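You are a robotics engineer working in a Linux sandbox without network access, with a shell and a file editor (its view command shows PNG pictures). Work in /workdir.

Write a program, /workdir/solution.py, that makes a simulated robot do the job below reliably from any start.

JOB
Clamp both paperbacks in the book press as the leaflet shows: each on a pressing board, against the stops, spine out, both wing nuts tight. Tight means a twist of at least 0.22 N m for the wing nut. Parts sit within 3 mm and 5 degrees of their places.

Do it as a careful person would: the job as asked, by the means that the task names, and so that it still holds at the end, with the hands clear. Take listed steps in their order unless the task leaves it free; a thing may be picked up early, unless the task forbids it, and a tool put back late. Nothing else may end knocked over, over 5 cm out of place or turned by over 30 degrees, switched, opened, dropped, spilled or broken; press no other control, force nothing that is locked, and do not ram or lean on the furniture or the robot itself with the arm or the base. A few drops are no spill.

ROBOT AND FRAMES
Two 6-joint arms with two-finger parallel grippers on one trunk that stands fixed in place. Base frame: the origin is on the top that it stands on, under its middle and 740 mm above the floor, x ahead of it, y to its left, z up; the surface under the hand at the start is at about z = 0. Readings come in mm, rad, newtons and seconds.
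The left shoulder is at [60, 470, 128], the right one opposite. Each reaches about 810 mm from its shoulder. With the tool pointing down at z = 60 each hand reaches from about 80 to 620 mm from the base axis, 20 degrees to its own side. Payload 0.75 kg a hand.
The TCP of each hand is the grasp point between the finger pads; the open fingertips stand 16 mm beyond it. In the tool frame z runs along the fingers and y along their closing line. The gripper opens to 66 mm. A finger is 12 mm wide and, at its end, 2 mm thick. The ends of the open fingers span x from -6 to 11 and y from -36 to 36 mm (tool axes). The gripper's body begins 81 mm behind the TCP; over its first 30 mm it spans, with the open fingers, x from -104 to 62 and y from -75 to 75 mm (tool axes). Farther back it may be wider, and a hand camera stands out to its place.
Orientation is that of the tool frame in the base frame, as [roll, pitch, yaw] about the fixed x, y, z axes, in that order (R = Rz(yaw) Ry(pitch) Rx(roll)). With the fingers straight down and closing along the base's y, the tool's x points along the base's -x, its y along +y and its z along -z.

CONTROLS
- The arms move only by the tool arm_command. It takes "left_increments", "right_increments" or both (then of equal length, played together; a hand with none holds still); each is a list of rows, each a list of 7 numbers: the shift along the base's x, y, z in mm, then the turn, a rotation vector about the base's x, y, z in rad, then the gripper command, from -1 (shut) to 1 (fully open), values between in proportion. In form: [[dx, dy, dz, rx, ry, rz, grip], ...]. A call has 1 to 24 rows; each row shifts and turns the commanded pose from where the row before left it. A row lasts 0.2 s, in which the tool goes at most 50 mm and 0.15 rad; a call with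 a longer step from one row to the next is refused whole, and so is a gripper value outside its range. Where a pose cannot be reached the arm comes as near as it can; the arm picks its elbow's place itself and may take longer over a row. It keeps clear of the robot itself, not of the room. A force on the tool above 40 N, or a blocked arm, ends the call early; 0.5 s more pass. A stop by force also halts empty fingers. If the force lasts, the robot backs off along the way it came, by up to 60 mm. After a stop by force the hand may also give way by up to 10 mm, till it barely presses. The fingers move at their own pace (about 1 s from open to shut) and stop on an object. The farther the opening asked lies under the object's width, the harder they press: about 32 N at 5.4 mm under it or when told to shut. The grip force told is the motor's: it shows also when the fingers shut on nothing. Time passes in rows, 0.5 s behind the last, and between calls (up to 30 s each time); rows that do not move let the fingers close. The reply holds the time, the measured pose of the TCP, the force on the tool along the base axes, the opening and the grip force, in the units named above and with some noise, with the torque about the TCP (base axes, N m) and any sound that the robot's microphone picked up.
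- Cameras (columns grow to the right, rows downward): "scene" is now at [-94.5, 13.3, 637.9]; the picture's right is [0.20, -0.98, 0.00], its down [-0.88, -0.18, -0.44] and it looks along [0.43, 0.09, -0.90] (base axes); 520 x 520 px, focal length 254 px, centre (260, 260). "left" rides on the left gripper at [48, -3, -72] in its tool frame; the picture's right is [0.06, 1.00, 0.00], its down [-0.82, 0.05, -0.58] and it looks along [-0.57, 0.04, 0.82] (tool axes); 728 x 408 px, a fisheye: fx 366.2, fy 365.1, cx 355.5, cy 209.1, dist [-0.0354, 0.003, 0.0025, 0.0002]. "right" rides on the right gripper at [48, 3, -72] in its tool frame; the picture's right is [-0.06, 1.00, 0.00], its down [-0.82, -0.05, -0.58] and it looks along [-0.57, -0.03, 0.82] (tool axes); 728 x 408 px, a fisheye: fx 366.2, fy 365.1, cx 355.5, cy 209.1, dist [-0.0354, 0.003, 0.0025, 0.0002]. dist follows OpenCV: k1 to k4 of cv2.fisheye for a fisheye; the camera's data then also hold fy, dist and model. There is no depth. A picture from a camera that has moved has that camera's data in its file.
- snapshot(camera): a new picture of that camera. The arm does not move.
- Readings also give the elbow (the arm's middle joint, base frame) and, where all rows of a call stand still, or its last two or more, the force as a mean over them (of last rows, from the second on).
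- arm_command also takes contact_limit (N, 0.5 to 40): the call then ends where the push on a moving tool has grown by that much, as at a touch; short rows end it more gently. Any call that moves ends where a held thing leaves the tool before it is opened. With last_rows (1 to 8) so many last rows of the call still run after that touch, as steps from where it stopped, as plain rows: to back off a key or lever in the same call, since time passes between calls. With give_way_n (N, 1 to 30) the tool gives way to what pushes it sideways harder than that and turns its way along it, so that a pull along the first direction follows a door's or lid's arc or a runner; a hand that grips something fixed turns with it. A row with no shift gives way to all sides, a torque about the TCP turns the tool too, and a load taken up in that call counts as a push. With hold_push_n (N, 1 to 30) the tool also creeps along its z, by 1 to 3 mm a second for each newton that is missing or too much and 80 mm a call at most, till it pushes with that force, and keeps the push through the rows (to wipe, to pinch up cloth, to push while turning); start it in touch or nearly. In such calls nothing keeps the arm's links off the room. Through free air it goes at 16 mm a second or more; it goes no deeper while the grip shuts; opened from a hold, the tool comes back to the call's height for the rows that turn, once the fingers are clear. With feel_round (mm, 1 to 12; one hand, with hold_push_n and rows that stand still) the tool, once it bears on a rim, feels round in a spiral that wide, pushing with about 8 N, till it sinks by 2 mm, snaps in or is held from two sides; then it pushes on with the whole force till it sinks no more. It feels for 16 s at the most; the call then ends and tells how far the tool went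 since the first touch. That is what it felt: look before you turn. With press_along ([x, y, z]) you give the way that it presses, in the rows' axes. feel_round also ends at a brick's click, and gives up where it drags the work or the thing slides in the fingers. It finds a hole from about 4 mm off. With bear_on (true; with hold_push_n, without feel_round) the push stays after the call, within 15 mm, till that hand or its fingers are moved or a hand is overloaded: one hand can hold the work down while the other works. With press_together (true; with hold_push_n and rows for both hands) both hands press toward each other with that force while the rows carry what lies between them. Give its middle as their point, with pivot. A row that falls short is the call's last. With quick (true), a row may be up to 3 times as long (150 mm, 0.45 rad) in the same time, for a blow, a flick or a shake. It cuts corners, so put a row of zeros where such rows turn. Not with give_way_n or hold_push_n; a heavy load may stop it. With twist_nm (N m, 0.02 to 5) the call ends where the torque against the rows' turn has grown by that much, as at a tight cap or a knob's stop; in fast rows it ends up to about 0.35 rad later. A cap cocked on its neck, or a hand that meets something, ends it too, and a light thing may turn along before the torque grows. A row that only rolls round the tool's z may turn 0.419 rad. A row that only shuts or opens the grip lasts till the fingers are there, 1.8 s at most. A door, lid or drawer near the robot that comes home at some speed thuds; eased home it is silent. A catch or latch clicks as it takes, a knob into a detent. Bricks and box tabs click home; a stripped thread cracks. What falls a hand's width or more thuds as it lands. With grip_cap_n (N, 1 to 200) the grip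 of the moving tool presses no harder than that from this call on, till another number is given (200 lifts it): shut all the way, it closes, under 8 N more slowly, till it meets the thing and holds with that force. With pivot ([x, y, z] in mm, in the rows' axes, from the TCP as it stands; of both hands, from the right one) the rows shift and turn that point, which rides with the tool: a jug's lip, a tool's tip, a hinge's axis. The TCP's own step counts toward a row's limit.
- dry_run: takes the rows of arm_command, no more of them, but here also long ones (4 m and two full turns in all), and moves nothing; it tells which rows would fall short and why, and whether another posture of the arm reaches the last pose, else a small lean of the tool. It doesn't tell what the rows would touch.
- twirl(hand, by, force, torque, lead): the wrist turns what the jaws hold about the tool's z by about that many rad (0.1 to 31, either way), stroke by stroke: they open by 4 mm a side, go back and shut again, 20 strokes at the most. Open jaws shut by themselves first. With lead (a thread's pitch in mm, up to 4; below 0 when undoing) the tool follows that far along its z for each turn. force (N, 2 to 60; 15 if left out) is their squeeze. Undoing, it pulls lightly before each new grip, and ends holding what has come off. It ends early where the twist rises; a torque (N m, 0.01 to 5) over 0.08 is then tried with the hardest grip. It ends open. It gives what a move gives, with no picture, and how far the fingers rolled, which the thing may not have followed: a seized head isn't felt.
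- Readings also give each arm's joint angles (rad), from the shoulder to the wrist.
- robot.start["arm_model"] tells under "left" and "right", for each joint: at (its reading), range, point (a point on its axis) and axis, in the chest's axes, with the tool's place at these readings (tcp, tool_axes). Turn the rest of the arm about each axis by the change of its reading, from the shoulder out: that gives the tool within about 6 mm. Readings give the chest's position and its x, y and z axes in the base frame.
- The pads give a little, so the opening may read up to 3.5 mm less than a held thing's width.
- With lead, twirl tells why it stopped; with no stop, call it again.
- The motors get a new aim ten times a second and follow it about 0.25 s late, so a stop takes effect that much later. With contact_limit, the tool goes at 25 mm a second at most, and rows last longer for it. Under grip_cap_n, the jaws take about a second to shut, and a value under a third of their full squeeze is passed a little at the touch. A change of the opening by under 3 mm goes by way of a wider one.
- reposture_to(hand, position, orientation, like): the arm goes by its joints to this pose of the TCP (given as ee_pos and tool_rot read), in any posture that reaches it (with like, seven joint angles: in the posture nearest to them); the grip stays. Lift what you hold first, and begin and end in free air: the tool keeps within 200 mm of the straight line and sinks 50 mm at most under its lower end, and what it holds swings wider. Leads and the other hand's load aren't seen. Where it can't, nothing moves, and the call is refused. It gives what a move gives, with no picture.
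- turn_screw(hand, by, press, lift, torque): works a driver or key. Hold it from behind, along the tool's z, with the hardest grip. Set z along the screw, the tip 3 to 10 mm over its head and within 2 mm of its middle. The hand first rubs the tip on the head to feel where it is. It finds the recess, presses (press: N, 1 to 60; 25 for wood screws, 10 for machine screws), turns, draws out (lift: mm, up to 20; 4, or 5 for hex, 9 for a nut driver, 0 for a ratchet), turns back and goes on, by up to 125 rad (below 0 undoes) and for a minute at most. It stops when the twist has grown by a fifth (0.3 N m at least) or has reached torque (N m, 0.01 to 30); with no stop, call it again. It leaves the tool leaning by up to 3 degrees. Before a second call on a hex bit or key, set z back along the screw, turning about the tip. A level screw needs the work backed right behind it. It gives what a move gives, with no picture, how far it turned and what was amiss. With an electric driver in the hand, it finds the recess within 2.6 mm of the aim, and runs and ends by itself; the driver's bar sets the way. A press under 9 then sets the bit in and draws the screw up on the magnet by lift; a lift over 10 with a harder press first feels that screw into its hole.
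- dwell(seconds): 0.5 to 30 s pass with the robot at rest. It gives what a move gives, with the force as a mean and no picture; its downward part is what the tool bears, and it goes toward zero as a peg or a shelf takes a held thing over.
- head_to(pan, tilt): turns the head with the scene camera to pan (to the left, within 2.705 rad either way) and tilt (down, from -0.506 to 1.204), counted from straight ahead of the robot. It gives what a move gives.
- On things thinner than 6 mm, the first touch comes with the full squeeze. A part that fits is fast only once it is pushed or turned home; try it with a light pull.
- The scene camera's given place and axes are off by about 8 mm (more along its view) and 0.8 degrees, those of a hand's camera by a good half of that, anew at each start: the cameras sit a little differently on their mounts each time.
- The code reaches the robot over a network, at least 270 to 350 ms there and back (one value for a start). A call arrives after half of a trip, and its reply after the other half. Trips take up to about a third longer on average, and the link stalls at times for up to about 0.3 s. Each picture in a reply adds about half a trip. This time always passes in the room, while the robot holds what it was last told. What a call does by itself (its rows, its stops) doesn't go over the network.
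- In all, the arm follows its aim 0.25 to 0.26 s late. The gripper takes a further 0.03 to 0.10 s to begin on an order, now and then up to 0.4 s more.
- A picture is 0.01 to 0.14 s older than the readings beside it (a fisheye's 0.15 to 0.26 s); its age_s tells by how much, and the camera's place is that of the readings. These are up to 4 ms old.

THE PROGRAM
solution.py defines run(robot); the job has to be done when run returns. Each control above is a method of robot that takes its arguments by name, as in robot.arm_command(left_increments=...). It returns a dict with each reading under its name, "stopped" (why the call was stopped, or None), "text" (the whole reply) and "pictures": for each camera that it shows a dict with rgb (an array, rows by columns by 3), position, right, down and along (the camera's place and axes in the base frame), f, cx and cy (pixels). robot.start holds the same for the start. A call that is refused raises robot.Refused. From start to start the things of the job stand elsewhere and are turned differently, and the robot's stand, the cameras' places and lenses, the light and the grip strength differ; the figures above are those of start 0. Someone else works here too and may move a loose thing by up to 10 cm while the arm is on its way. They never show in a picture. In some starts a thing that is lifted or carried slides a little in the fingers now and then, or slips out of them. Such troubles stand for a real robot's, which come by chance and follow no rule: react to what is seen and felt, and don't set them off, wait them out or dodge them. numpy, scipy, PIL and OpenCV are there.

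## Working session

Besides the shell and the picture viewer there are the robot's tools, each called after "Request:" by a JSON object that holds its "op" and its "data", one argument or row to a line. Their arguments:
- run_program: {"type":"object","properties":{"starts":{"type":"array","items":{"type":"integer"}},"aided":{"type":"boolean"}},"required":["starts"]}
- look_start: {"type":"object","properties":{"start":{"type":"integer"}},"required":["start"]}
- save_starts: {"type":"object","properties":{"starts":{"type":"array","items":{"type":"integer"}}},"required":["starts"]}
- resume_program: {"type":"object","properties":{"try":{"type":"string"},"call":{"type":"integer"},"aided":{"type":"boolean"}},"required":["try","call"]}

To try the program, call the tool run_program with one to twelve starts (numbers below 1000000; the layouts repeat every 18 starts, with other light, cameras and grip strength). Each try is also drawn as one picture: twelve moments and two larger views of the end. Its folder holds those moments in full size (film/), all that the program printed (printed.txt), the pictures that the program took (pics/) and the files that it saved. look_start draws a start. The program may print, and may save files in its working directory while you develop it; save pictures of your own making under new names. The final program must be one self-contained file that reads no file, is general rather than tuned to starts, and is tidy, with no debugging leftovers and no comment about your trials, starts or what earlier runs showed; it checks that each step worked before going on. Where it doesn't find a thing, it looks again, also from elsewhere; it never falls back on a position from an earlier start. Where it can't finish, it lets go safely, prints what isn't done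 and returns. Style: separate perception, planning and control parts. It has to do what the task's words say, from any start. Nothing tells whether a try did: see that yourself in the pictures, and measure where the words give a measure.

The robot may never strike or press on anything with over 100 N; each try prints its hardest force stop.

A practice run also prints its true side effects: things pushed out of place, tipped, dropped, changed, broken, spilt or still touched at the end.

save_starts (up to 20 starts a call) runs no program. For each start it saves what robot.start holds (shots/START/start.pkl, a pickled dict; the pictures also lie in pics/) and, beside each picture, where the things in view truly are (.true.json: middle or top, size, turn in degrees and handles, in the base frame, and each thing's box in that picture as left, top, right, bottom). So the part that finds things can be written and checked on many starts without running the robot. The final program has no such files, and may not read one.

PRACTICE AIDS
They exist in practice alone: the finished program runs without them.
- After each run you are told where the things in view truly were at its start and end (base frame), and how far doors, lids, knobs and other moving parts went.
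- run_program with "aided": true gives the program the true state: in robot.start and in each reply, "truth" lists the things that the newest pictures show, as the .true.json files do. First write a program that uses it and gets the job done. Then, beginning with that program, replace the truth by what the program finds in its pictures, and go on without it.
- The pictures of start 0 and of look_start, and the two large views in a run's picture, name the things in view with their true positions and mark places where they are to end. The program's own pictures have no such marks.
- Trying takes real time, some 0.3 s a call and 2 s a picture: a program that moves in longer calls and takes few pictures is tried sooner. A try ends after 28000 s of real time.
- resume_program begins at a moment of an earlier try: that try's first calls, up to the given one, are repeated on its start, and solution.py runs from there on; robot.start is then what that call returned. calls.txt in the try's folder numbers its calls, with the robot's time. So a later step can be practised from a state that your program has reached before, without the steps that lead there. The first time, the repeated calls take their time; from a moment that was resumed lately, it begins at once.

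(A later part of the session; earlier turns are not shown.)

```bash
cd /workdir && cat src/e2_eyes.py
```

```text
class Eyes:
    """Takes pictures and keeps the world's estimate up with them."""

    def __init__(self, link, world):
        self.link, self.world = link, world
        self.doubtful, self.refuted = {}, collections.defaultdict(list)
        pictures = link.readings["pictures"]
        self.white = {name: table_colour(data["rgb"]) for name, data in pictures.items()}

    def picture(self, name, mask=True):
        picture = Picture(self.link.call("snapshot", camera=name)["pictures"][name], self.white[name])
        picture.name, world = name, self.world
        if name == "scene":
            camera = inverse(world.camera(name, picture))
            for hand, drive in world.drives.items():
                for shape, pose in drive.arm.links(drive.joints + world.values[hand, "offsets"], 38.0):
                    picture.cover(carry(camera @ pose, list(itertools.product(*shape.bounds.T))))
        elif mask:
            for side in (-1, 1):
                picture.cover(carry(inverse(world.values[name, "mount"]), on_finger(FINGER, world.drives[name].gap, side)))
        return picture

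    def screens(self, picture, but=()):
        """What may hide a thing from the camera, with poses in the camera's frame."""
        world = self.world
        solids = [(thing.shape, world.pose(thing)) for thing in world.things if thing not in but]
        solids += [(hand_shape(round(drive.gap)), world.tool(hand)) for hand, drive in world.drives.items() if hand != picture.name]
        camera = inverse(world.camera(picture.name, picture))
        return [(shape, camera @ pose) for shape, pose in solids]

    def check_fingers(self, hand):
        """Finds where the camera sits on a hand from the outline of the open fingers."""
        picture = self.picture(hand, mask=False)
        expected, rates = self.world.relation(hand, picture, hand)
        doubt = 2 * rates @ self.world.covariance @ rates.T + spread(0.3, 0.2)
        fit = match(picture, fingers_shape(self.world.drives[hand].gap), expected, doubt)
        if fit.share > 0.7:
            self.world.absorb(fit, hand, picture, hand)
        return fit.share > 0.7

    def taken(self, thing, pose, sight=0 * Z):
        """Whether another thing of the same kind is at this pose, or a loose one on this line of sight through it."""
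        middle = thing.shape.bounds.mean(0)
        for other in self.world.things:
            if other is not thing and other.name == thing.name:
                off = carry(pose - self.world.pose(other), middle)
                off -= (other not in self.world.carrier) * (off @ sight) * sight
                if np.linalg.norm(off) < 25 or clearance(thing.shape, pose, other.shape, self.world.pose(other)) < -2:
                    return True
        return False

    def see(self, picture, thing, roving=True):
        """Looks for a thing about where it should be; if roving, also where it may have got to."""
        world, screens = self.world, self.screens(picture, [thing])
        expected, rates = relation = world.relation(picture.name, picture, thing)
        doubt = 2 * rates @ world.covariance @ rates.T + spread(0.5, 0.4)
        if world.holder(thing):
            leeway = spread((4, 1, 4), (2, 10, 2), inverse(world.values[thing]))
        elif thing in world.carrier:
            leeway = world.upright(thing, (6, 6, 4), (3, 3, 4))
        else:
            leeway = world.upright(thing, (40, 40, 4), (2.5, 2.5, 15))
        fit = match(picture, thing.shape, expected, doubt, screens)
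        if roving and (fit.share < 0.75 or not fit.good):
            wider = match(picture, thing.shape, expected, doubt + leeway, screens)
            if wider.good and wider.support > max(fit.support + 12, 10):
                fit = wider
        if not fit.good or self.taken(thing, world.camera(picture.name, picture) @ fit.pose):
            return None
        if world.weigh(fit, relation)[2] > 25:
            sure = fit.support >= 10 if thing in world.carrier else fit.share > 0.78 and fit.count > min(len(thing.shape.edges) / 7, 130)
            if not (roving and sure):
                return None
            world.doubt(thing, leeway)
        world.absorb(fit, picture.name, picture, thing)
        return fit

    def see_turn(self, picture, nut):
        """Finds how far a nut on its stud is turned, if the picture shows it at another turn than expected."""
        world, screens = self.world, self.screens(picture, [nut])
        expected, _ = world.relation(picture.name, picture, nut)
        doubt = spread((2, 2, 1), (1, 1, 10))
        fits = [match(picture, nut.shape, expected @ turn(angle * Z), doubt, screens) for angle in np.arange(6) * 30 * DEG]
        best = max(fits, key=lambda fit: (fit.good, fit.share))
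        if best.good and best.share > max(fits[0].share + 0.1, 0.62):
            world.values[nut] = world.values[nut] @ turn(yaw_of(inverse(expected) @ best.pose) * Z)
            world.doubt(nut, world.upright(nut, (0, 0, 0.3), (0, 0, 5)))

    def look(self, name, *things, besides=()):
        """Takes a picture and tells whether the things are all seen in it; others are used if they show."""
        picture = self.picture(name)
        for thing in things:
            if thing.spins and thing in self.world.carrier and not self.world.holder(thing):
                self.see_turn(picture, thing)
        seen = [self.see(picture, thing) for thing in things]
        for thing in besides:
            self.see(picture, thing, roving=False)
        return all(seen)

    def find(self, picture, things, floors=(10.0,), askew=1.0):
        """Searches the whole picture for things of one kind that aren't known, resting at about these heights.

        If they may be askew by more than a degree, they may also have tumbled.
        """
        world, missing = self.world, [thing for thing in things if thing not in self.world.values]
        if not missing:
            return
        camera, screens = world.camera(picture.name, picture), self.screens(picture)
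        shape, cover = things[0].shape, things[0].cover
        rests = [shift(floor * Z) @ rest for floor in floors for rest in things[0].rests + things[0].tumbles * (askew > 1)]
        fallen = cover and askew > 1
        fits = discover_fallen(picture, camera, things[0], rests, screens, askew) if fallen else discover(picture, camera, shape, rests, screens, askew)
        refuted = self.refuted[things[0].name] * (picture.name == "scene")
        solids = [(other.shape, world.pose(other)) for other in world.things if other.rests]
        for fit in fits:
            middle = carry(fit.pose, shape.bounds.mean(0))
            sight, plain = camera[:3, :3] @ unit(middle), fit.good and fit.share >= 0.7 and fit.count >= 40
            plain &= all(np.linalg.norm(np.cross(point - camera[:3, 3], sight)) > 25 for point in refuted)
            if not missing or not plain or self.taken(missing[0], camera @ fit.pose, sight):
                continue
            room = min((clearance(shape, camera @ fit.pose, *solid) for solid in solids), default=np.inf)
            if room > -7:
                thing = missing.pop(0)
                pose = spine_first(picture, thing, fit.pose) if fallen else title_first(picture, fit.pose) if cover else fit.pose
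                world.place(thing, camera @ pose, (40, 40, 11), (3, 3, 10))
                world.absorb(Fit(picture, shape, pose, pose, spread(8, 4), screens), picture.name, picture, thing)
                pixels = picture.focal[0] * np.ptp(shape.bounds[:, 0]) / np.linalg.norm(middle)
                found_again = cover and not fallen and thing in self.doubtful
                self.doubtful[thing] = pixels < 32 or (picture.name == "scene" and room < 5) or bool(found_again)

    def vague(self, thing):
        """Whether a loose thing was too small or too close to others, where it was found, to tell how it lies."""
        return thing in self.world.values and thing not in self.world.carrier and self.doubtful[thing]

    def bare_table(self, picture, margin, but=()):
        """A test of where this picture shows nothing but the table and these things, with so many pixels round it."""
        camera = inverse(self.world.camera(picture.name, picture))
        bare = cv2.medianBlur(np.uint8(picture.tint("table") > 0.3), 3)
        for thing in but:
            outline = cv2.convexHull(np.int32(picture.project(carry(camera @ self.world.pose(thing), thing.shape.hull))))
            cv2.polylines(cv2.fillConvexPoly(bare, outline, 1), [outline], True, 1, 5)
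        bare = cv2.erode(cv2.morphologyEx(bare, cv2.MORPH_OPEN, np.ones((9, 9))), np.ones((2 * margin + 1,) * 2))
        bare[[0, -1]] = bare[:, [0, -1]] = 0

        def test(points):
            pixels = np.clip(picture.project(carry(camera, points)) + 0.5, 0, np.subtract(bare.shape[::-1], 1)).astype(int)
            return bare[pixels[..., 1], pixels[..., 0]] > 0

        return test

    def table_edge(self, picture, ys, near=-250.0, within=200.0):
        """How far back the table reaches at these ys, as far as the picture shows its edge about where it is expected."""
        xs, camera = near + np.arange(-within, within), inverse(self.world.camera(picture.name, picture))
        strips = np.array([np.outer(xs, X) + y * Y for y in ys])
        first = self.bare_table(picture, 0)(strips).argmax(1)
        beyond = picture.sample(picture.clear, picture.project(carry(camera, strips[np.arange(len(ys)), first] - 10 * X)))
        edges = xs[first[(first > 0) & (beyond > 0.9)]]
        require(len(edges) > 2, "the table's edge isn't to be seen")
        return np.median(edges)
```

```bash
cd /workdir && cat src/j_skills.py
```

```text
# ============================================================================
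# Control: finding, taking and setting down things
# ============================================================================

class Handler:
    """Knows the things on the table and gets any of them into a hand that can put it in its place."""

    def __init__(self, robot):
        self.link = Link(robot)
        self.world = World({hand: Drive(self.link, hand) for hand in HANDS})
        self.eyes, self.router = Eyes(self.link, self.world), Router(self.world)
        self.planner = Planner(self.world, self.router)
        self.hands = {hand: Hand(hand, self.world, self.router) for hand in HANDS}
        self.press, self.leaflet = Thing("press", press_shape(), [shift(0, 0, 0)]), Thing("leaflet", leaflet_shape())
        self.boards, self.nuts = [make_board(), make_board()], [make_nut(), make_nut()]
        self.books, self.platen = [make_book("green"), make_book("pink")], make_platen()
        self.kinds = [[self.press], self.boards, self.books[:1], self.books[1:], [self.platen], self.nuts]
        self.rack, self.clutter, self.grasps = Thing("parts holder", rack_shape()), Thing("clutter", Shape()), {}

    @property
    def stack(self):
        """The press and what lies in it."""
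        return [self.press] + [thing for thing, carrier in self.world.carrier.items() if carrier is self.press]

    @property
    def stack_top(self):
        return BED + sum(PLATEN_THICK if thing is self.platen else np.ptp(thing.shape.bounds[:, 2])
                         for thing in self.stack[1:] if thing not in self.nuts)

    def kind_of(self, thing):
        return next(kind for kind in self.kinds if thing in kind)

    def middle_of(self, thing):
        return carry(self.world.pose(thing), thing.shape.bounds.mean(0))

    def use(self, name):
        """Gives a hand the room to work in."""
        self.hands[HANDS[name == "left"]].park()
        return self.hands[name]

    def park(self):
        for hand in self.hands.values():
            hand.park()

    def scan(self, pan=0.0, tilt=1.0):
        """Brings all loose things up to date from a scene picture, with the hands out of the way."""
        world = self.world
        self.park()
        self.link.call("head_to", pan=pan, tilt=tilt)
        picture = self.eyes.picture("scene")
        for kind in self.kinds:
            for thing in kind:
                loose = thing in world.values and thing not in world.carrier
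                if loose and not self.eyes.see(picture, thing) and thing not in (self.press, *self.nuts):
                    world.forget(thing)
            self.eyes.find(picture, kind)
        if self.rack not in world.values and all(book in world.values for book in self.books):
            rack = rack_under(*map(world.pose, self.books))
            if rack is not None:
                world.place(self.rack, rack, (12, 12, 0.5), (0.2, 0.2, 3))
                self.eyes.see(picture, self.rack, roving=False)
        camera = world.camera("scene", picture)
        leaflet = find_leaflet(picture, camera)
        if leaflet is not None:
            world.place(self.leaflet, leaflet, 10, 3)
        if not pan:
            nuts = [nut for nut in self.nuts if nut in world.values and not self.eyes.vague(nut)]
            self.clutter.shape = clutter_shape(picture, camera, self.eyes.bare_table(picture, 1, nuts), world.values.get(self.leaflet))
            world.place(self.clutter, np.eye(4), 10, 3)
            self.planner.bare = self.eyes.bare_table(picture, 3, nuts)
        return picture

    def search(self, thing):
        """Looks round with the head, then with the hands, till the thing is known."""
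        for pan, tilt in ((0.0, 1.0), (0.5, 1.0), (-0.5, 1.0), (0.0, 1.2)):
            if not self.confirm(thing):
                picture = self.scan(pan, tilt)
                self.eyes.find(picture, self.kind_of(thing), [self.stack_top])
                for place in blobs(picture, self.world.camera("scene", picture), thing.shape, 30, thing in self.books):
                    if not self.confirm(thing):
                        self.examine(thing, place, 280, [self.world.tool(nearer_hand(place))])
        places = [np.array([x, y, 0]) for x, y in itertools.product((400, 200, 560, 40), (-280, -80, 120, 340))]
        round_press = [self.middle_of(self.press)] * 2 if self.press in self.world.values else []
        for place in round_press + self.eyes.refuted[thing.name][::-1] + places:
            if not self.confirm(thing):
                self.examine(thing, place, 330, [self.world.tool(nearer_hand(place))])
        require(self.confirm(thing), f"the {thing.name} isn't to be seen")

    def confirm(self, thing):
        """Tells whether a thing is known, after closer looks if it was only vaguely seen."""
        for _ in range(3):
            if self.eyes.vague(thing):
                self.look_closer(thing)
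        return thing in self.world.values

    def look_closer(self, thing):
        """Finds a loose thing anew with a hand's camera. Where two looks show none, the scene camera is no more believed."""
        point, views, self.eyes.doubtful[thing] = self.middle_of(thing), [], True
        for _ in range(2):
            self.examine(thing, point, 170 + 0.75 * np.ptp(thing.shape.bounds[:, 0]), views)
            if thing in self.world.values and not self.eyes.vague(thing):
                return
            views.append(self.world.tool(nearer_hand(point)))
        self.eyes.refuted[thing.name].append(point)

    def examine(self, thing, point, distance, unlike=()):
        """Looks for a thing with a hand's camera, in place of any vague idea of its kind; it may lie askew on something."""
        name, kind = nearer_hand(point), self.kind_of(thing)
        aimed = self.view(name, point, distance, unlike)
        for other in filter(self.eyes.vague, kind):
            self.world.forget(other)
        if aimed:
            picture = self.eyes.picture(name)
            by_press = self.press in self.world.values and np.hypot(*(point - self.middle_of(self.press))[:2]) < 150
            if thing in self.books:
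                self.eyes.find(picture, kind, [4.0, 30.0] + [self.stack_top] * int(by_press), askew=6.0)
            else:
                self.eyes.find(picture, kind, [4.0, 22.0, BED, self.stack_top])
                self.eyes.find(picture, [thing], np.arange(8, STUD_TOP + 1 if by_press else 30, 14), askew=6.0)

    def view(self, name, point, distance, unlike=()):
        """Aims a hand's camera at a point, if it can."""
        tool = self.planner.viewpoint(name, point, distance, unlike)
        if tool is not None:
            hand = self.use(name)
            hand.travel(tool)
            hand.drive.open_to(Drive.OPEN)
        return tool is not None

    def inspect(self, hand, thing):
        """Makes sure of where a thing is, from elsewhere if need be; tells whether the first look did."""
        views = []
        for name in (hand.name, hand.name, *HANDS):
            if views and not self.view(name, self.middle_of(thing), 230, views):
                continue
            if self.eyes.look(name, thing, besides=[other for other in self.stack if other is not thing]):
                return not views
            views.append(self.world.tool(name))
        self.world.forget(thing)
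        raise Trouble(f"the {thing.name} isn't where it was put")

    def calibrate(self):
        """Finds each arm's and camera's errors by looking at the press from several sides."""
        world, press = self.world, self.press
        for name in HANDS:
            self.eyes.check_fingers(name)
        self.search(press)
        world.place(press, levelled(world.pose(press), 0), (30, 30, 0.4), (0.15, 0.15, 5))
        for name in HANDS:
            views, seen = [], 0
            for thing in [press, self.platen, *self.boards, press] * 2:
                while seen < 4 and thing in world.values and self.view(name, self.middle_of(thing), 290, views):
                    views.append(world.tool(name))
                    if not self.eyes.look(name, thing):
                        break
                    seen += 1
            require(seen, f"the {name} hand's camera sees nothing that it knows")

    def fetch(self, thing, targets):
        """Takes a thing so that a hand can bring it to one of the targets; returns the hand and that target."""
        for _ in range(10):
            leg = self.first_leg(thing, targets)
            hand = self.use(leg.hand)
            if (self.world.holder(thing) or self.take(hand, thing, leg.grasp)) and leg.stop:
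                if leg.final:
                    return hand, leg.stop.poses[0]
                self.set_down(hand, leg.stop.poses[0])
        raise Trouble(f"the {thing.name} doesn't stay where it was")

    def first_leg(self, thing, targets):
        """The way straight to a target, else to a place for another grasp; a nut or a book may be taken there anyhow."""
        self.search(thing)
        holder = self.world.holder(thing)
        makeshift = holder and not self.grasps[holder].width
        leg = not makeshift and self.planner.next_leg(thing, targets())
        if not leg:
            places = self.free_places(thing)
            self.search(thing)
            leg = not (makeshift and thing in self.nuts) and self.planner.next_leg(thing, targets(), places, regrasp=bool(makeshift))
        if not leg and thing in self.books and not holder:
            thing.stands = upright(thing)
            leg = self.planner.scoop(thing, self.world.pose(thing)) or self.slide_out(thing)
        if not leg and thing in self.nuts:
            leg = self.planner.makeshift_leg(thing, self.eyes.bare_table(self.scan(), 7))
        if not leg and not holder:
            self.world.place(thing, self.world.pose(thing), 10, 5)
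            self.look_closer(thing)
        require(leg, f"no hand can bring the {thing.name} to its place")
        return leg

    def slide_out(self, book):
        """Slides a book that lies flat on the table out over its near edge; returns the leg that takes it there, or None."""
        pose = self.world.pose(book)
        if abs(pose[2, 2]) < 0.95 or pose[2, 3] > 24:
            return None
        picture = self.scan(0.0, 1.2)
        self.router.table_edge = self.eyes.table_edge(picture, [side * y for side in (-1, 1) for y in range(150, 301, 30)])
        self.search(book)
        way = self.planner.slide(book, self.eyes.bare_table(picture, 1, [book]), self.router.table_edge)
        if way is None:
            return None
        name, brink = nearer_hand(way[-1]), way[-1] - EDGE_MARGIN * X
        require(self.view(name, brink, 280), "no hand's camera gets to see the table's edge")
        self.router.table_edge = self.eyes.table_edge(self.eyes.picture(name), brink[1] + np.arange(-60, 61, 10), brink[0], 40)
        way[-1, 0] = self.router.table_edge + EDGE_MARGIN
        for goal, within in zip(way, (20.0, 6.0)):
            for _ in range(14):
                left = (goal - self.middle_of(book)) * (1, 1, 0)
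                if np.linalg.norm(left) > within:
                    self.drag(book, unit(left) * min(np.linalg.norm(left), 70))
        return self.planner.scoop(book, self.world.pose(book))

    def drag(self, book, way):
        """Presses the fingertips on a lying book and draws it along."""
        name, tool = self.planner.dragger(book, way)
        require(name, f"no hand can slide the {book.name}")
        hand = self.use(name)
        hand.travel(shift(30 * Z) @ tool)
        hand.drive.open_to(DRAG_GAP)
        hand.glide(shift(5 * Z) @ tool)
        hand.glide(tool, pace=2.0, touching=True, push=-18 * Z)
        hand.glide(shift(way) @ tool, pace=6.0, touching=True, push=-18 * Z)
        self.world.place(book, shift(0.8 * way) @ self.world.pose(book), (20, 20, 2), (2, 2, 8))
        hand.lift(70)
        hand.drive.open_to(Drive.OPEN)
        self.inspect(hand, book)

    def free_places(self, thing):
        """Where a thing may stand for a while: on the bare table, and a nut also on the platen's handle."""
        places = self.planner.free_places(thing, self.eyes.bare_table(self.scan(), 7), thing.stands)
        if self.world.holder(thing):
            places += [stop_at(shift(8 * Z) @ place.poses[0], 2 * Planner.REGRASP) for place in places]
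        if thing in self.nuts and self.platen in self.stack:
            handle = self.world.pose(self.platen)
            places += [stop_at(handle @ flat(x, 0, HANDLE_TOP, yaw), 2 * Planner.REGRASP, 24)
                       for x in (-35, 0, 35) for yaw in np.arange(0, 360, 15) * DEG]
        return places

    def reach_for(self, hand, thing, grasp):
        """Shuts the fingers on a thing, looking on the way; gives up if it isn't where the grasp was planned."""
        world, planned = self.world, self.world.pose(thing)
        beside = [self.rack] * (thing in self.nuts and self.rack in world.values)
        for back in (110, 45, 24):
            tool = world.pose(thing) @ grasp.pose @ shift(-back * Z)
            if back > 30:
                hand.travel(tool)
            else:
                hand.settle(tool, 2.0, 2)
            hand.drive.open_to(grasp.opening)
            picture = self.eyes.picture(hand.name)
            if not self.eyes.see(picture, thing):
                world.forget(thing)
                self.eyes.find(picture, self.kind_of(thing))
                return False
            for other in beside:
                self.eyes.see(picture, other, roving=False)
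            distance, angle = separation(planned, world.pose(thing))
            if distance > 35 or angle > 0.35 or not self.planner.serves(thing, stop_at(world.pose(thing)), hand.name, grasp, -2.0):
                return False
        hand.settle(world.pose(thing) @ grasp.pose, 1.2, 3)
        hand.drive.open_to(0)
        fits = abs(hand.drive.gap - grasp.width + 1) < 3.5 if grasp.width else hand.drive.gap > 1
        require(fits, f"the fingers missed the {thing.name}")
        return True

    def take(self, hand, thing, grasp):
        """Grasps a thing and lifts it, unless it is in the press; tells whether it was there."""
        stowed = thing in self.stack
        try:
            if not self.reach_for(hand, thing, grasp):
                return False
        except Trouble:
            thing.shun(grasp)
            raise
        self.grasps[hand.name] = grasp
        if grasp.held is None:
            in_tool = inverse(hand.pose) @ self.world.pose(thing)
            self.world.place(thing, shift(-carry(in_tool, grasp.pose[:3, 3])[1] * Y) @ in_tool, 1.5, 2.0, hand.name)
        else:
            self.world.place(thing, inverse(grasp.held), 7.0, 5.0, hand.name)
        if not stowed:
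            self.raise_clear(hand, 40 if grasp.held is None else SCOOP_RISE)
        self.check_hold(hand)
        return True

    def raise_clear(self, hand, least):
        """Lifts the held thing by at least so much, and over the studs if it is among them."""
        thing = self.world.held(hand.name)
        pose, press = self.world.pose(thing), self.world.pose(self.press)
        among = np.hypot(*(pose - press)[:2, 3]) < 130 and clearance(thing.shape, pose, self.press.shape, press) < 10
        hand.lift(max(least, among * (STUD_TOP + 10 - lowest(thing.shape, pose))), pace=8.0)

    def has_hold(self, hand):
        return hand.drive.gap > max(self.grasps[hand.name].width - 5, 1.0)

    def check_hold(self, hand, besides=(), *sought):
        """Makes sure that a hand still has its thing, and sees how it lies in the fingers."""
        thing = self.world.held(hand.name)
        require(self.has_hold(hand), f"the {thing.name} slipped out")
        self.eyes.look(hand.name, thing, *sought, besides=besides)

    def set_down(self, hand, pose):
        """Stands the held thing on what is below this pose."""
        hand.travel(hand.holding_at(shift(40 * Z) @ pose))
        self.check_hold(hand)
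        hand.settle(hand.holding_at(shift(8 * Z) @ pose), 1.5, 3)
        hand.glide(hand.holding_at(shift(-1.5 * Z) @ pose), pace=3.0, touching=True)
        thing = self.let_go(hand)
        self.world.place(thing, shift(*(self.world.pose(thing) - pose)[:2, 3], 0) @ pose, (2, 2, 0.7), (0.7, 0.7, 3))
        hand.withdraw(40)
        if not self.grasps[hand.name].width:
            self.look_closer(thing)
        elif not self.eyes.look(hand.name, thing):
            self.world.forget(thing)

    def let_go(self, hand):
        thing = self.world.held(hand.name)
        self.world.place(thing, self.world.pose(thing), 3, 3)
        hand.drive.open_to(self.grasps[hand.name].opening)
        return thing
```

```bash
cd /workdir && cat src/k_job.py
```

```text
# ============================================================================
# The job
# ============================================================================

class Job(Handler):
    """The leaflet's steps. Each can be taken up again from wherever it broke off."""

    SNUG, TIGHT = 0.24, 0.48

    def in_press(self, thing):
        return inverse(self.world.pose(self.press)) @ self.world.pose(thing)

    def on_press(self, hand, pose):
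        """The tool pose that brings the held thing to a pose in the press's frame."""
        return hand.holding_at(self.world.pose(self.press) @ pose)

    def stow(self, thing, pose=None):
        """Takes a thing to lie in the press from now on."""
        self.world.place(thing, self.in_press(thing) if pose is None else pose, (1.5, 1.5, 1), 1, self.press)

    def adopt(self, thing):
        """Has a close look at a thing that was found in the press, and takes it to belong there."""
        name = nearer_hand(self.middle_of(thing))
        self.view(name, self.middle_of(thing), 230)
        self.inspect(self.hands[name], thing)
        self.stow(thing)

    # ---- Boards and platen

    def holes(self, plate):
        return carry(self.in_press(plate), [-STUD_X * X, STUD_X * X])

    def plate_level(self, plate):
        return self.holes(plate)[:, 2].max()

    def over_studs(self, plate):
        return np.abs(np.abs(self.holes(plate)[:, :2]) - (STUD_X, 0)).max() < 7

    def on_studs(self, thing):
        known = thing in (*self.boards, self.platen) and thing in self.world.values
        return known and self.over_studs(thing) and BED - 6 < self.plate_level(thing) < STUD_TOP - 5

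    def plate_goal(self, hand, level, x=0.0, y=0.0, twist=0.0):
        """The tool pose that has the held plate square to the press, the nearer way round."""
        yaw = np.pi * round(yaw_of(self.in_press(self.world.held(hand.name))) / np.pi)
        return self.on_press(hand, flat(x, y, level, yaw + twist))

    def rub(self, hand, level, pattern, force):
        """Rubs the held plate about while it presses down."""
        hand.trace([self.plate_goal(hand, level, *point) for point in pattern], push=-force * Z)
        self.check_hold(hand, self.stack)

    def thread_plate(self, hand, plate, seat):
        """Brings the held plate over the studs and gets their tips into its holes."""
        self.eyes.look("scene", self.press)
        yaw = np.pi * round(yaw_of(inverse(self.world.pose(self.press)) @ seat) / np.pi)
        for aside in (-75, 75):
            tool = self.on_press(hand, flat(0, aside, STUD_TOP + 25, yaw))
            if self.planner.choose([(0, hand.name, [tool])], [plate], margin=10.0)[0]:
                hand.travel(tool)
                self.check_hold(hand, self.stack[1:], self.press)
        hand.travel(self.on_press(hand, flat(0, 0, STUD_TOP + (14 if plate is self.platen else 55), yaw)))
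        self.check_hold(hand, self.stack)
        hand.glide(self.plate_goal(hand, STUD_TOP + 14))
        self.check_hold(hand, self.stack)
        held = self.world.values[plate]
        for guess in guesses():
            require(separation(held, self.world.values[plate])[1] < 20 * DEG, f"the {plate.name} turns in the fingers")
            if not self.over_studs(plate):
                self.raise_clear(hand, 0)
            hand.settle(self.plate_goal(hand, STUD_TOP + 2.5, *guess), 0.6)
            self.rub(hand, STUD_TOP - 1, guess + wiggle(1.4), 7.0)
            if STUD_TOP - 5 < self.plate_level(plate) < STUD_TOP - 1:
                self.rub(hand, STUD_TOP - 5, guess + wiggle(1.4), 7.0)
            if self.on_studs(plate):
                return
        raise Trouble(f"the {plate.name} doesn't go on the studs")

    def lower_plate(self, hand, plate, height):
        """Takes the held plate down the studs, rubbing it free where it sticks."""
        stuck, reached = 0, self.plate_level(plate)
        height = max(height, BED - carry(inverse(self.world.values[plate]), FINGERTIP * Z)[2])
        while reached > height + 2 + min(stuck, 3):
            require(stuck < 8, f"the {plate.name} sticks on the studs")
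            level = max(reached - 30, THREAD_END if reached > THREAD_END - 2 else 0, height)
            if not stuck and reached > level + 3.5:
                hand.glide(self.plate_goal(hand, level), pace=4.0, touching=True, push=-2 * Z)
                self.check_hold(hand, self.stack)
            else:
                self.rub(hand, max(reached - 2, height), star(min(3.0 + stuck, 5.0), 2.0 * stuck), 5.0 + stuck / 2)
            before, reached = reached, self.plate_level(plate)
            stuck = stuck + 1 if reached > before - 2.5 else 0
        hand.glide(self.plate_goal(hand, reached), touching=True)

    def lies_flat(self, plate, height):
        return plate in self.stack and np.abs(self.holes(plate)[:, 2] - height).max() < 3

    def fit_plate(self, plate, height):
        """Threads a board or the platen on both studs and lays it at this height."""
        self.search(plate)
        if self.on_studs(plate) and not self.world.holder(plate):
            self.adopt(plate)
            if self.lies_flat(plate, height):
                return
        if self.on_studs(plate) and self.world.holder(plate):
            hand = self.hands[self.world.holder(plate)]
        else:
            hand, seat = self.fetch(plate, lambda: plate_stops(self.world.pose(self.press), height))
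            if not self.on_studs(plate):
                self.thread_plate(hand, plate, seat)
        self.lower_plate(hand, plate, height)
        self.let_go(hand)
        self.stow(plate, flat(0, 0, height, np.pi * round(yaw_of(self.in_press(plate)) / np.pi)))
        hand.lift(STUD_TOP + 35 - hand.pose[2, 3] + FINGERTIP)
        self.inspect(hand, plate)
        require(self.lies_flat(plate, height), f"the {plate.name} doesn't lie flat")

    # ---- Books

    def misfit(self, book, height):
        """A book's offsets from its seat along and across the press, and its turn."""
        return to_twist(inverse(book_seat(book, height)) @ self.in_press(book))[[0, 1, 5]]

    def lay_book(self, book, height):
        """Stands a book on its fore edge on the board and lets the spine down on the lower finger.

        If only one of its ends is easy to push later, it is laid a little towards that end.
        """
        seat = self.world.pose(self.press) @ book_seat(book, height)
        tools = {side: self.planner.pusher(book, seat @ book_face(side), 6, END_GAP)[1] for side in (-1, 1)}
        aside = sum(3.0 * side for side, tool in tools.items() if tool is not None and tool[1, 2] > -0.25)
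        hand, pose = self.fetch(book, lambda: book_stops(self.world.pose(self.press), book, height))
        tilt = angle_between(pose[:3, 2], Z)
        tilted, lying = (shift(aside * X) @ book_tilted(book, height, angle) for angle in (tilt, 0))
        hand.travel(self.on_press(hand, shift(35 * Z) @ tilted @ shift(-70 * Y)))
        self.eyes.look("scene", self.press, besides=[book])
        self.check_hold(hand, self.stack)
        hand.settle(self.on_press(hand, shift(18 * Z) @ tilted @ shift(-25 * Y)), 2.0, 2)
        self.check_hold(hand, self.stack)
        hand.settle(self.on_press(hand, shift(6 * Z) @ tilted), 0.8)
        self.check_hold(hand, self.stack)
        hand.settle(self.on_press(hand, shift(4 * Z) @ tilted), 0.6)
        hand.glide(self.on_press(hand, tilted), pace=1.5, touching=True, push=-3 * Z)
        start, spread_by, press = hand.pose, (Drive.OPEN - hand.drive.gap) / 2, self.world.pose(self.press)
        self.stow(book, lying)
        self.world.doubt(book, self.world.upright(book, (3, 4, 0), (0, 0, 3)))
        hand.drive.open_to(Drive.OPEN)
        edge = np.array([0, -BOOK_WIDTH / 2, book.shape.bounds[0, 2]])
        support = carry(press @ tilted, edge - spread_by * Z)
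        arc = [*np.linspace(tilt - np.arctan2(spread_by, BOOK_WIDTH), 7 * DEG, 5), -3 / BOOK_WIDTH]
        poses = [shift(carry(press @ shift(aside * X) @ book_tilted(book, height, angle), edge) - support) @ start for angle in arc]
        hand.glide(*poses[:-1], pace=4.0)
        hand.settle(poses[-2], 1.5, 2)
        hand.glide(poses[-1], pace=4.0)
        hand.settle(poses[-1], 1.5, 1)
        hand.glide(shift(-BOOK_RETREAT * (press @ tilted)[:3, 1]) @ poses[-1], pace=6.0)
        hand.lift(45)
        self.inspect(hand, book)

    def push_book(self, book, height, side, beyond):
        """Pushes a book's spine (side 0) or an end to its seat and so far beyond; tells whether a hand could."""
        world, gap = self.world, END_GAP if side else Drive.OPEN

        def course():
            """Where the push leaves the book in the press, and how far before that the fingers may meet it."""
            (x, y, yaw), seat = self.misfit(book, height), book_seat(book, height)
            way = max(side * x if side else -y, 0) + gap / 2 * abs(yaw)
            return shift(y * Y if side else x * X) @ seat, way

        def goal(ahead, up=0.0):
            return world.pose(self.press) @ pushed @ book_face(side) @ shift(0, ahead, up) @ tool

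        (pushed, way), tool = course(), np.eye(4)
        name, tool = self.planner.pusher(book, goal(0), way, gap)
        if not name:
            return False
        hand = self.use(name)
        hand.travel(goal(-way - 22, 75))
        hand.drive.open_to(Drive.OPEN)
        if not self.inspect(hand, book):
            self.use(name).travel(goal(-way - 22, 75))
        pushed, way = course()
        hand.drive.open_to(gap)
        hand.glide(goal(-way - 14, 25), goal(-way - 12))
        hand.settle(goal(-way - 6), 1.2, 3)
        hand.glide(goal(beyond - 2), pace=2.0, touching=not side)
        hand.glide(goal(beyond), pace=1.5, touching=not side)
        hand.glide(goal(-12), goal(-22, 75))
        self.stow(book, pushed)
        world.doubt(book, world.upright(book, (3, 2, 0), (0, 0, 2)))
        hand.drive.open_to(Drive.OPEN)
        self.inspect(hand, book)
        return True

    def seat_book(self, book, height):
        """Lays a book on its board and brings it against the stops and to the middle."""
        if book in self.stack:
            self.adopt(book)
        else:
            self.lay_book(book, height)
        at_stops, beyond = np.inf, {-1: 0.0, 1: 0.0}
        for _ in range(8):
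            x, y, yaw = self.misfit(book, height)
            side = np.sign(x)
            if y < max(at_stops - 1.5, -4.0) or abs(yaw) > 1.5 * DEG:
                require(self.push_book(book, height, 0, 2.0), f"no hand reaches the spine of the {book.name}")
                at_stops = self.misfit(book, height)[1]
            elif abs(x) > 1.8 and self.push_book(book, height, side, beyond[side]):
                beyond[side] = np.clip(beyond[side] + 0.7 * side * self.misfit(book, height)[0], -3, 4)
            else:
                require(abs(x) < 3.3, f"no hand reaches the end of the {book.name}")
                return
        raise Trouble(f"the {book.name} doesn't come to its place")

    # ---- Wing nuts

    def nut_level(self, nut):
        return self.in_press(nut)[2, 3]

    def on_a_stud(self, nut):
        astray = np.hypot(*np.abs(self.in_press(nut)[:2, 3]) - (STUD_X, 0))
        return not self.world.holder(nut) and astray < 6 and self.stack_top - 8 < self.nut_level(nut) < STUD_TOP

    def start_nut(self, nut):
        """Sets a nut on the tip of a free stud."""
        taken = [np.sign(self.in_press(other)[0, 3]) for other in self.nuts if other in self.stack]
        sides = [side for side in (-1, 1) if side not in taken]
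        hand, seat = self.fetch(nut, lambda: nut_stops(self.world.pose(self.press), sides))
        seat, around = levelled(inverse(self.world.pose(self.press)) @ seat, 0), [self.press, self.platen]
        side = np.sign(seat[0, 3])

        def goal(level, x=0.0, y=0.0):
            return self.on_press(hand, shift(x, y, 0) @ on_stud(side, level, yaw_of(seat)))

        hand.travel(goal(STUD_TOP + 40))
        self.check_hold(hand, around)
        hand.settle(goal(STUD_TOP + 12), 1.0)
        self.check_hold(hand, around)
        for guess in guesses()[:, :2]:
            hand.settle(goal(STUD_TOP + 3, *guess), 0.6)
            hand.trace([goal(STUD_TOP - 3, *guess + point[:2]) for point in wiggle(1.0)], push=-5 * Z)
            self.check_hold(hand, around)
            if self.nut_level(nut) < STUD_TOP - 2.5:
                break
        require(self.nut_level(nut) < STUD_TOP - 2.5, "the wing nut doesn't go on the stud")
        hand.glide(hand.pose, touching=True)
        self.let_go(hand)
        self.stow(nut, on_stud(side, THREAD_START, yaw_of(self.in_press(nut))))
        self.world.doubt(nut, self.world.upright(nut, (0, 0, 1.5), (2, 2, 4)))
        hand.withdraw(25)
        self.inspect(hand, nut)

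    def reach_nut(self, nut):
        """Sets the fingertips between the wings of a nut on its stud; returns the hand."""
        name, lean = self.planner.turner(nut)
        require(name, "no hand can turn the wing nut")
        hand = self.use(name)

        def entry():
            tools = between_wings(self.world.pose(nut), lean) @ np.array([turn(0 * Z), turn(np.pi * Z)])
            return tools[np.abs(self.world.joints_for(name, tools)[0][:, 5] + ROLL_END - np.pi / 2).argmin()]

        def wind_up():
            hand.drive.anchor()
            hand.drive.roll(self.world.joints_for(name, entry())[0][5] - hand.drive.joints[5])

        for _ in range(3):
            above = entry() @ shift(-25 * Z)
            if separation(hand.pose, above)[0] < 10 and angle_between(hand.pose[:3, 2], above[:3, 2]) < 0.1:
                wind_up()
            else:
                hand.travel(above)
            hand.drive.open_to(STROKE_GAP)
            if self.inspect(hand, nut):
                if separation(hand.pose, entry())[1] > 0.3:
                    wind_up()
                hand.settle(entry(), 1.5, 3)
                return hand
        raise Trouble("the wing nut is out of sight")

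    def turn_nut(self, nut, limit=None):
        """Gives a nut up to half a turn; with a limit by steps, and tells whether its twist reached that."""
        hand = self.reach_nut(nut)
        drive, start = hand.drive, hand.drive.joints[5]
        end = min(start + FREE_ROLL + np.pi, ROLL_END)
        if limit is None:
            reached = bool(drive.roll(end - start, 0.25, twist_nm=self.SNUG))
        else:
            stopped = drive.roll(FREE_ROLL - 10 * DEG)
            for _ in range(60):
                if stopped or drive.twist >= limit or drive.joints[5] > end - 0.1:
                    break
                stopped = drive.roll((12 if drive.twist < 0.17 else 3) * DEG * (1 if limit == self.SNUG else 0.4))
            astray = np.hypot(*(inverse(self.world.pose(nut)) @ hand.pose @ shift(FINGERTIP * Z))[:2, 3])
            reached = drive.twist >= limit and astray < 7
        turned = max(drive.joints[5] - start - FREE_ROLL, 0)
        self.world.values[nut] = self.world.values[nut] @ flat(0, 0, -PITCH * turned / (2 * np.pi), -turned)
        self.world.doubt(nut, self.world.upright(nut, (0.1, 0.1, 0.2), (0.5, 0.5, 10)))
        if drive.roll(-0.4):
            drive.roll(-0.2)
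        hand.glide(hand.pose @ shift(-24 * Z))
        return reached

    def screw_on(self, nut, height):
        """Starts a nut and runs it down to just over the platen at this height."""
        self.search(nut)
        if nut not in self.stack:
            if self.on_a_stud(nut):
                self.adopt(nut)
            else:
                self.start_nut(nut)
        for _ in range(24):
            if not self.on_a_stud(nut):
                self.world.place(nut, self.world.pose(nut), 3, 3)
                raise Trouble("the wing nut isn't on its stud")
            level = self.nut_level(nut)
            if level < height + 2.2 or (self.turn_nut(nut) and level < height + 3.5):
                return
        raise Trouble("the wing nut doesn't run down")

    def tighten(self, height):
        """Keeps the platen level by always turning the higher nut, and raises the twist by turns."""
        for nut in self.nuts:
            if nut not in self.stack:
                self.screw_on(nut, height)
        for limit in (self.SNUG, self.TIGHT, 0.9 * self.TIGHT):
            loose = list(self.nuts)
            for _ in range(14):
                if loose:
                    nut = max(loose, key=self.nut_level)
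                    if self.turn_nut(nut, limit):
                        loose.remove(nut)
            require(not loose, "a wing nut doesn't get tight")
        require(all(self.nut_level(nut) < height + 2.5 for nut in self.nuts), "a wing nut is stuck above the platen")

    # ---- The whole

    def steps(self):
        """What is to be done, in words and as calls."""
        steps, height = [("find the press", self.calibrate)], BED
        for which, board, book in zip(("first", "second"), self.boards, self.books):
            steps.append((f"put in the {which} board", functools.partial(self.fit_plate, board, height)))
            steps.append((f"put in the {book.name}", functools.partial(self.seat_book, book, height + BOARD_THICK)))
            height += BOARD_THICK + np.ptp(book.shape.bounds[:, 2])
        steps.append(("put on the platen", functools.partial(self.fit_plate, self.platen, height)))
        for which, nut in zip(("first", "second"), self.nuts):
            steps.append((f"screw on the {which} wing nut", functools.partial(self.screw_on, nut, height + PLATEN_THICK)))
        return steps + [("tighten the wing nuts", functools.partial(self.tighten, height + PLATEN_THICK))]

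    def attempt(self, step):
        """Does a step, getting clear and beginning again after trouble; tells whether it was done."""
        for _ in range(8):
            try:
                step()
                return True
            except (Trouble, np.linalg.LinAlgError) as trouble:
                print(f"Trouble: {trouble}.")
                for hand in self.hands.values():
                    with contextlib.suppress(Trouble):
                        self.get_clear(hand)
                if not any(self.on_studs(self.world.held(hand)) for hand in HANDS):
                    with contextlib.suppress(Trouble):
                        self.scan()
        return False

    def get_clear(self, hand):
        """Backs a hand out of whatever it is at; it keeps what it has a hold of."""
        thing = self.world.held(hand.name)
        hand.drive.send(np.zeros((4, 6)))
        if thing and self.has_hold(hand):
            if not self.on_studs(thing):
                self.raise_clear(hand, 25)
            self.check_hold(hand, self.stack)
        elif separation(hand.pose, hand.home)[0] > 40:
            if thing:
                self.world.forget(thing)
            if not hand.drive.opening:
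                hand.drive.open_to(min(hand.drive.gap + 14, Drive.OPEN))
            hand.withdraw(35)
            hand.lift(40)

    def leave(self):
        """Sets down what the hands still hold and takes them out of the way."""
        for hand in self.hands.values():
            thing = self.world.held(hand.name)
            if thing and not self.on_studs(thing):
                with contextlib.suppress(Trouble):
                    leg = self.planner.next_leg(thing, self.free_places(thing))
                    require(leg, f"there is no place for the {thing.name}")
                    self.set_down(hand, leg.stop.poses[0])
            if self.world.held(hand.name):
                with contextlib.suppress(Trouble):
                    hand.lift(-lowest(thing.shape, self.world.pose(thing)), pace=4.0, contact_limit=18.0)
                self.let_go(hand)
                with contextlib.suppress(Trouble):
                    self.get_clear(hand)
        self.attempt(self.park)


def run(robot):
    job = Job(robot)
    steps = job.steps()
    try:
        while steps and job.attempt(steps[0][1]):
            steps.pop(0)
    except Exception as error:
        print(f"Broken off by {error!r}.")
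    job.leave()
    print("Not done: " + ", ".join(words for words, _ in steps) + "." if steps else "Both paperbacks are clamped.")
```

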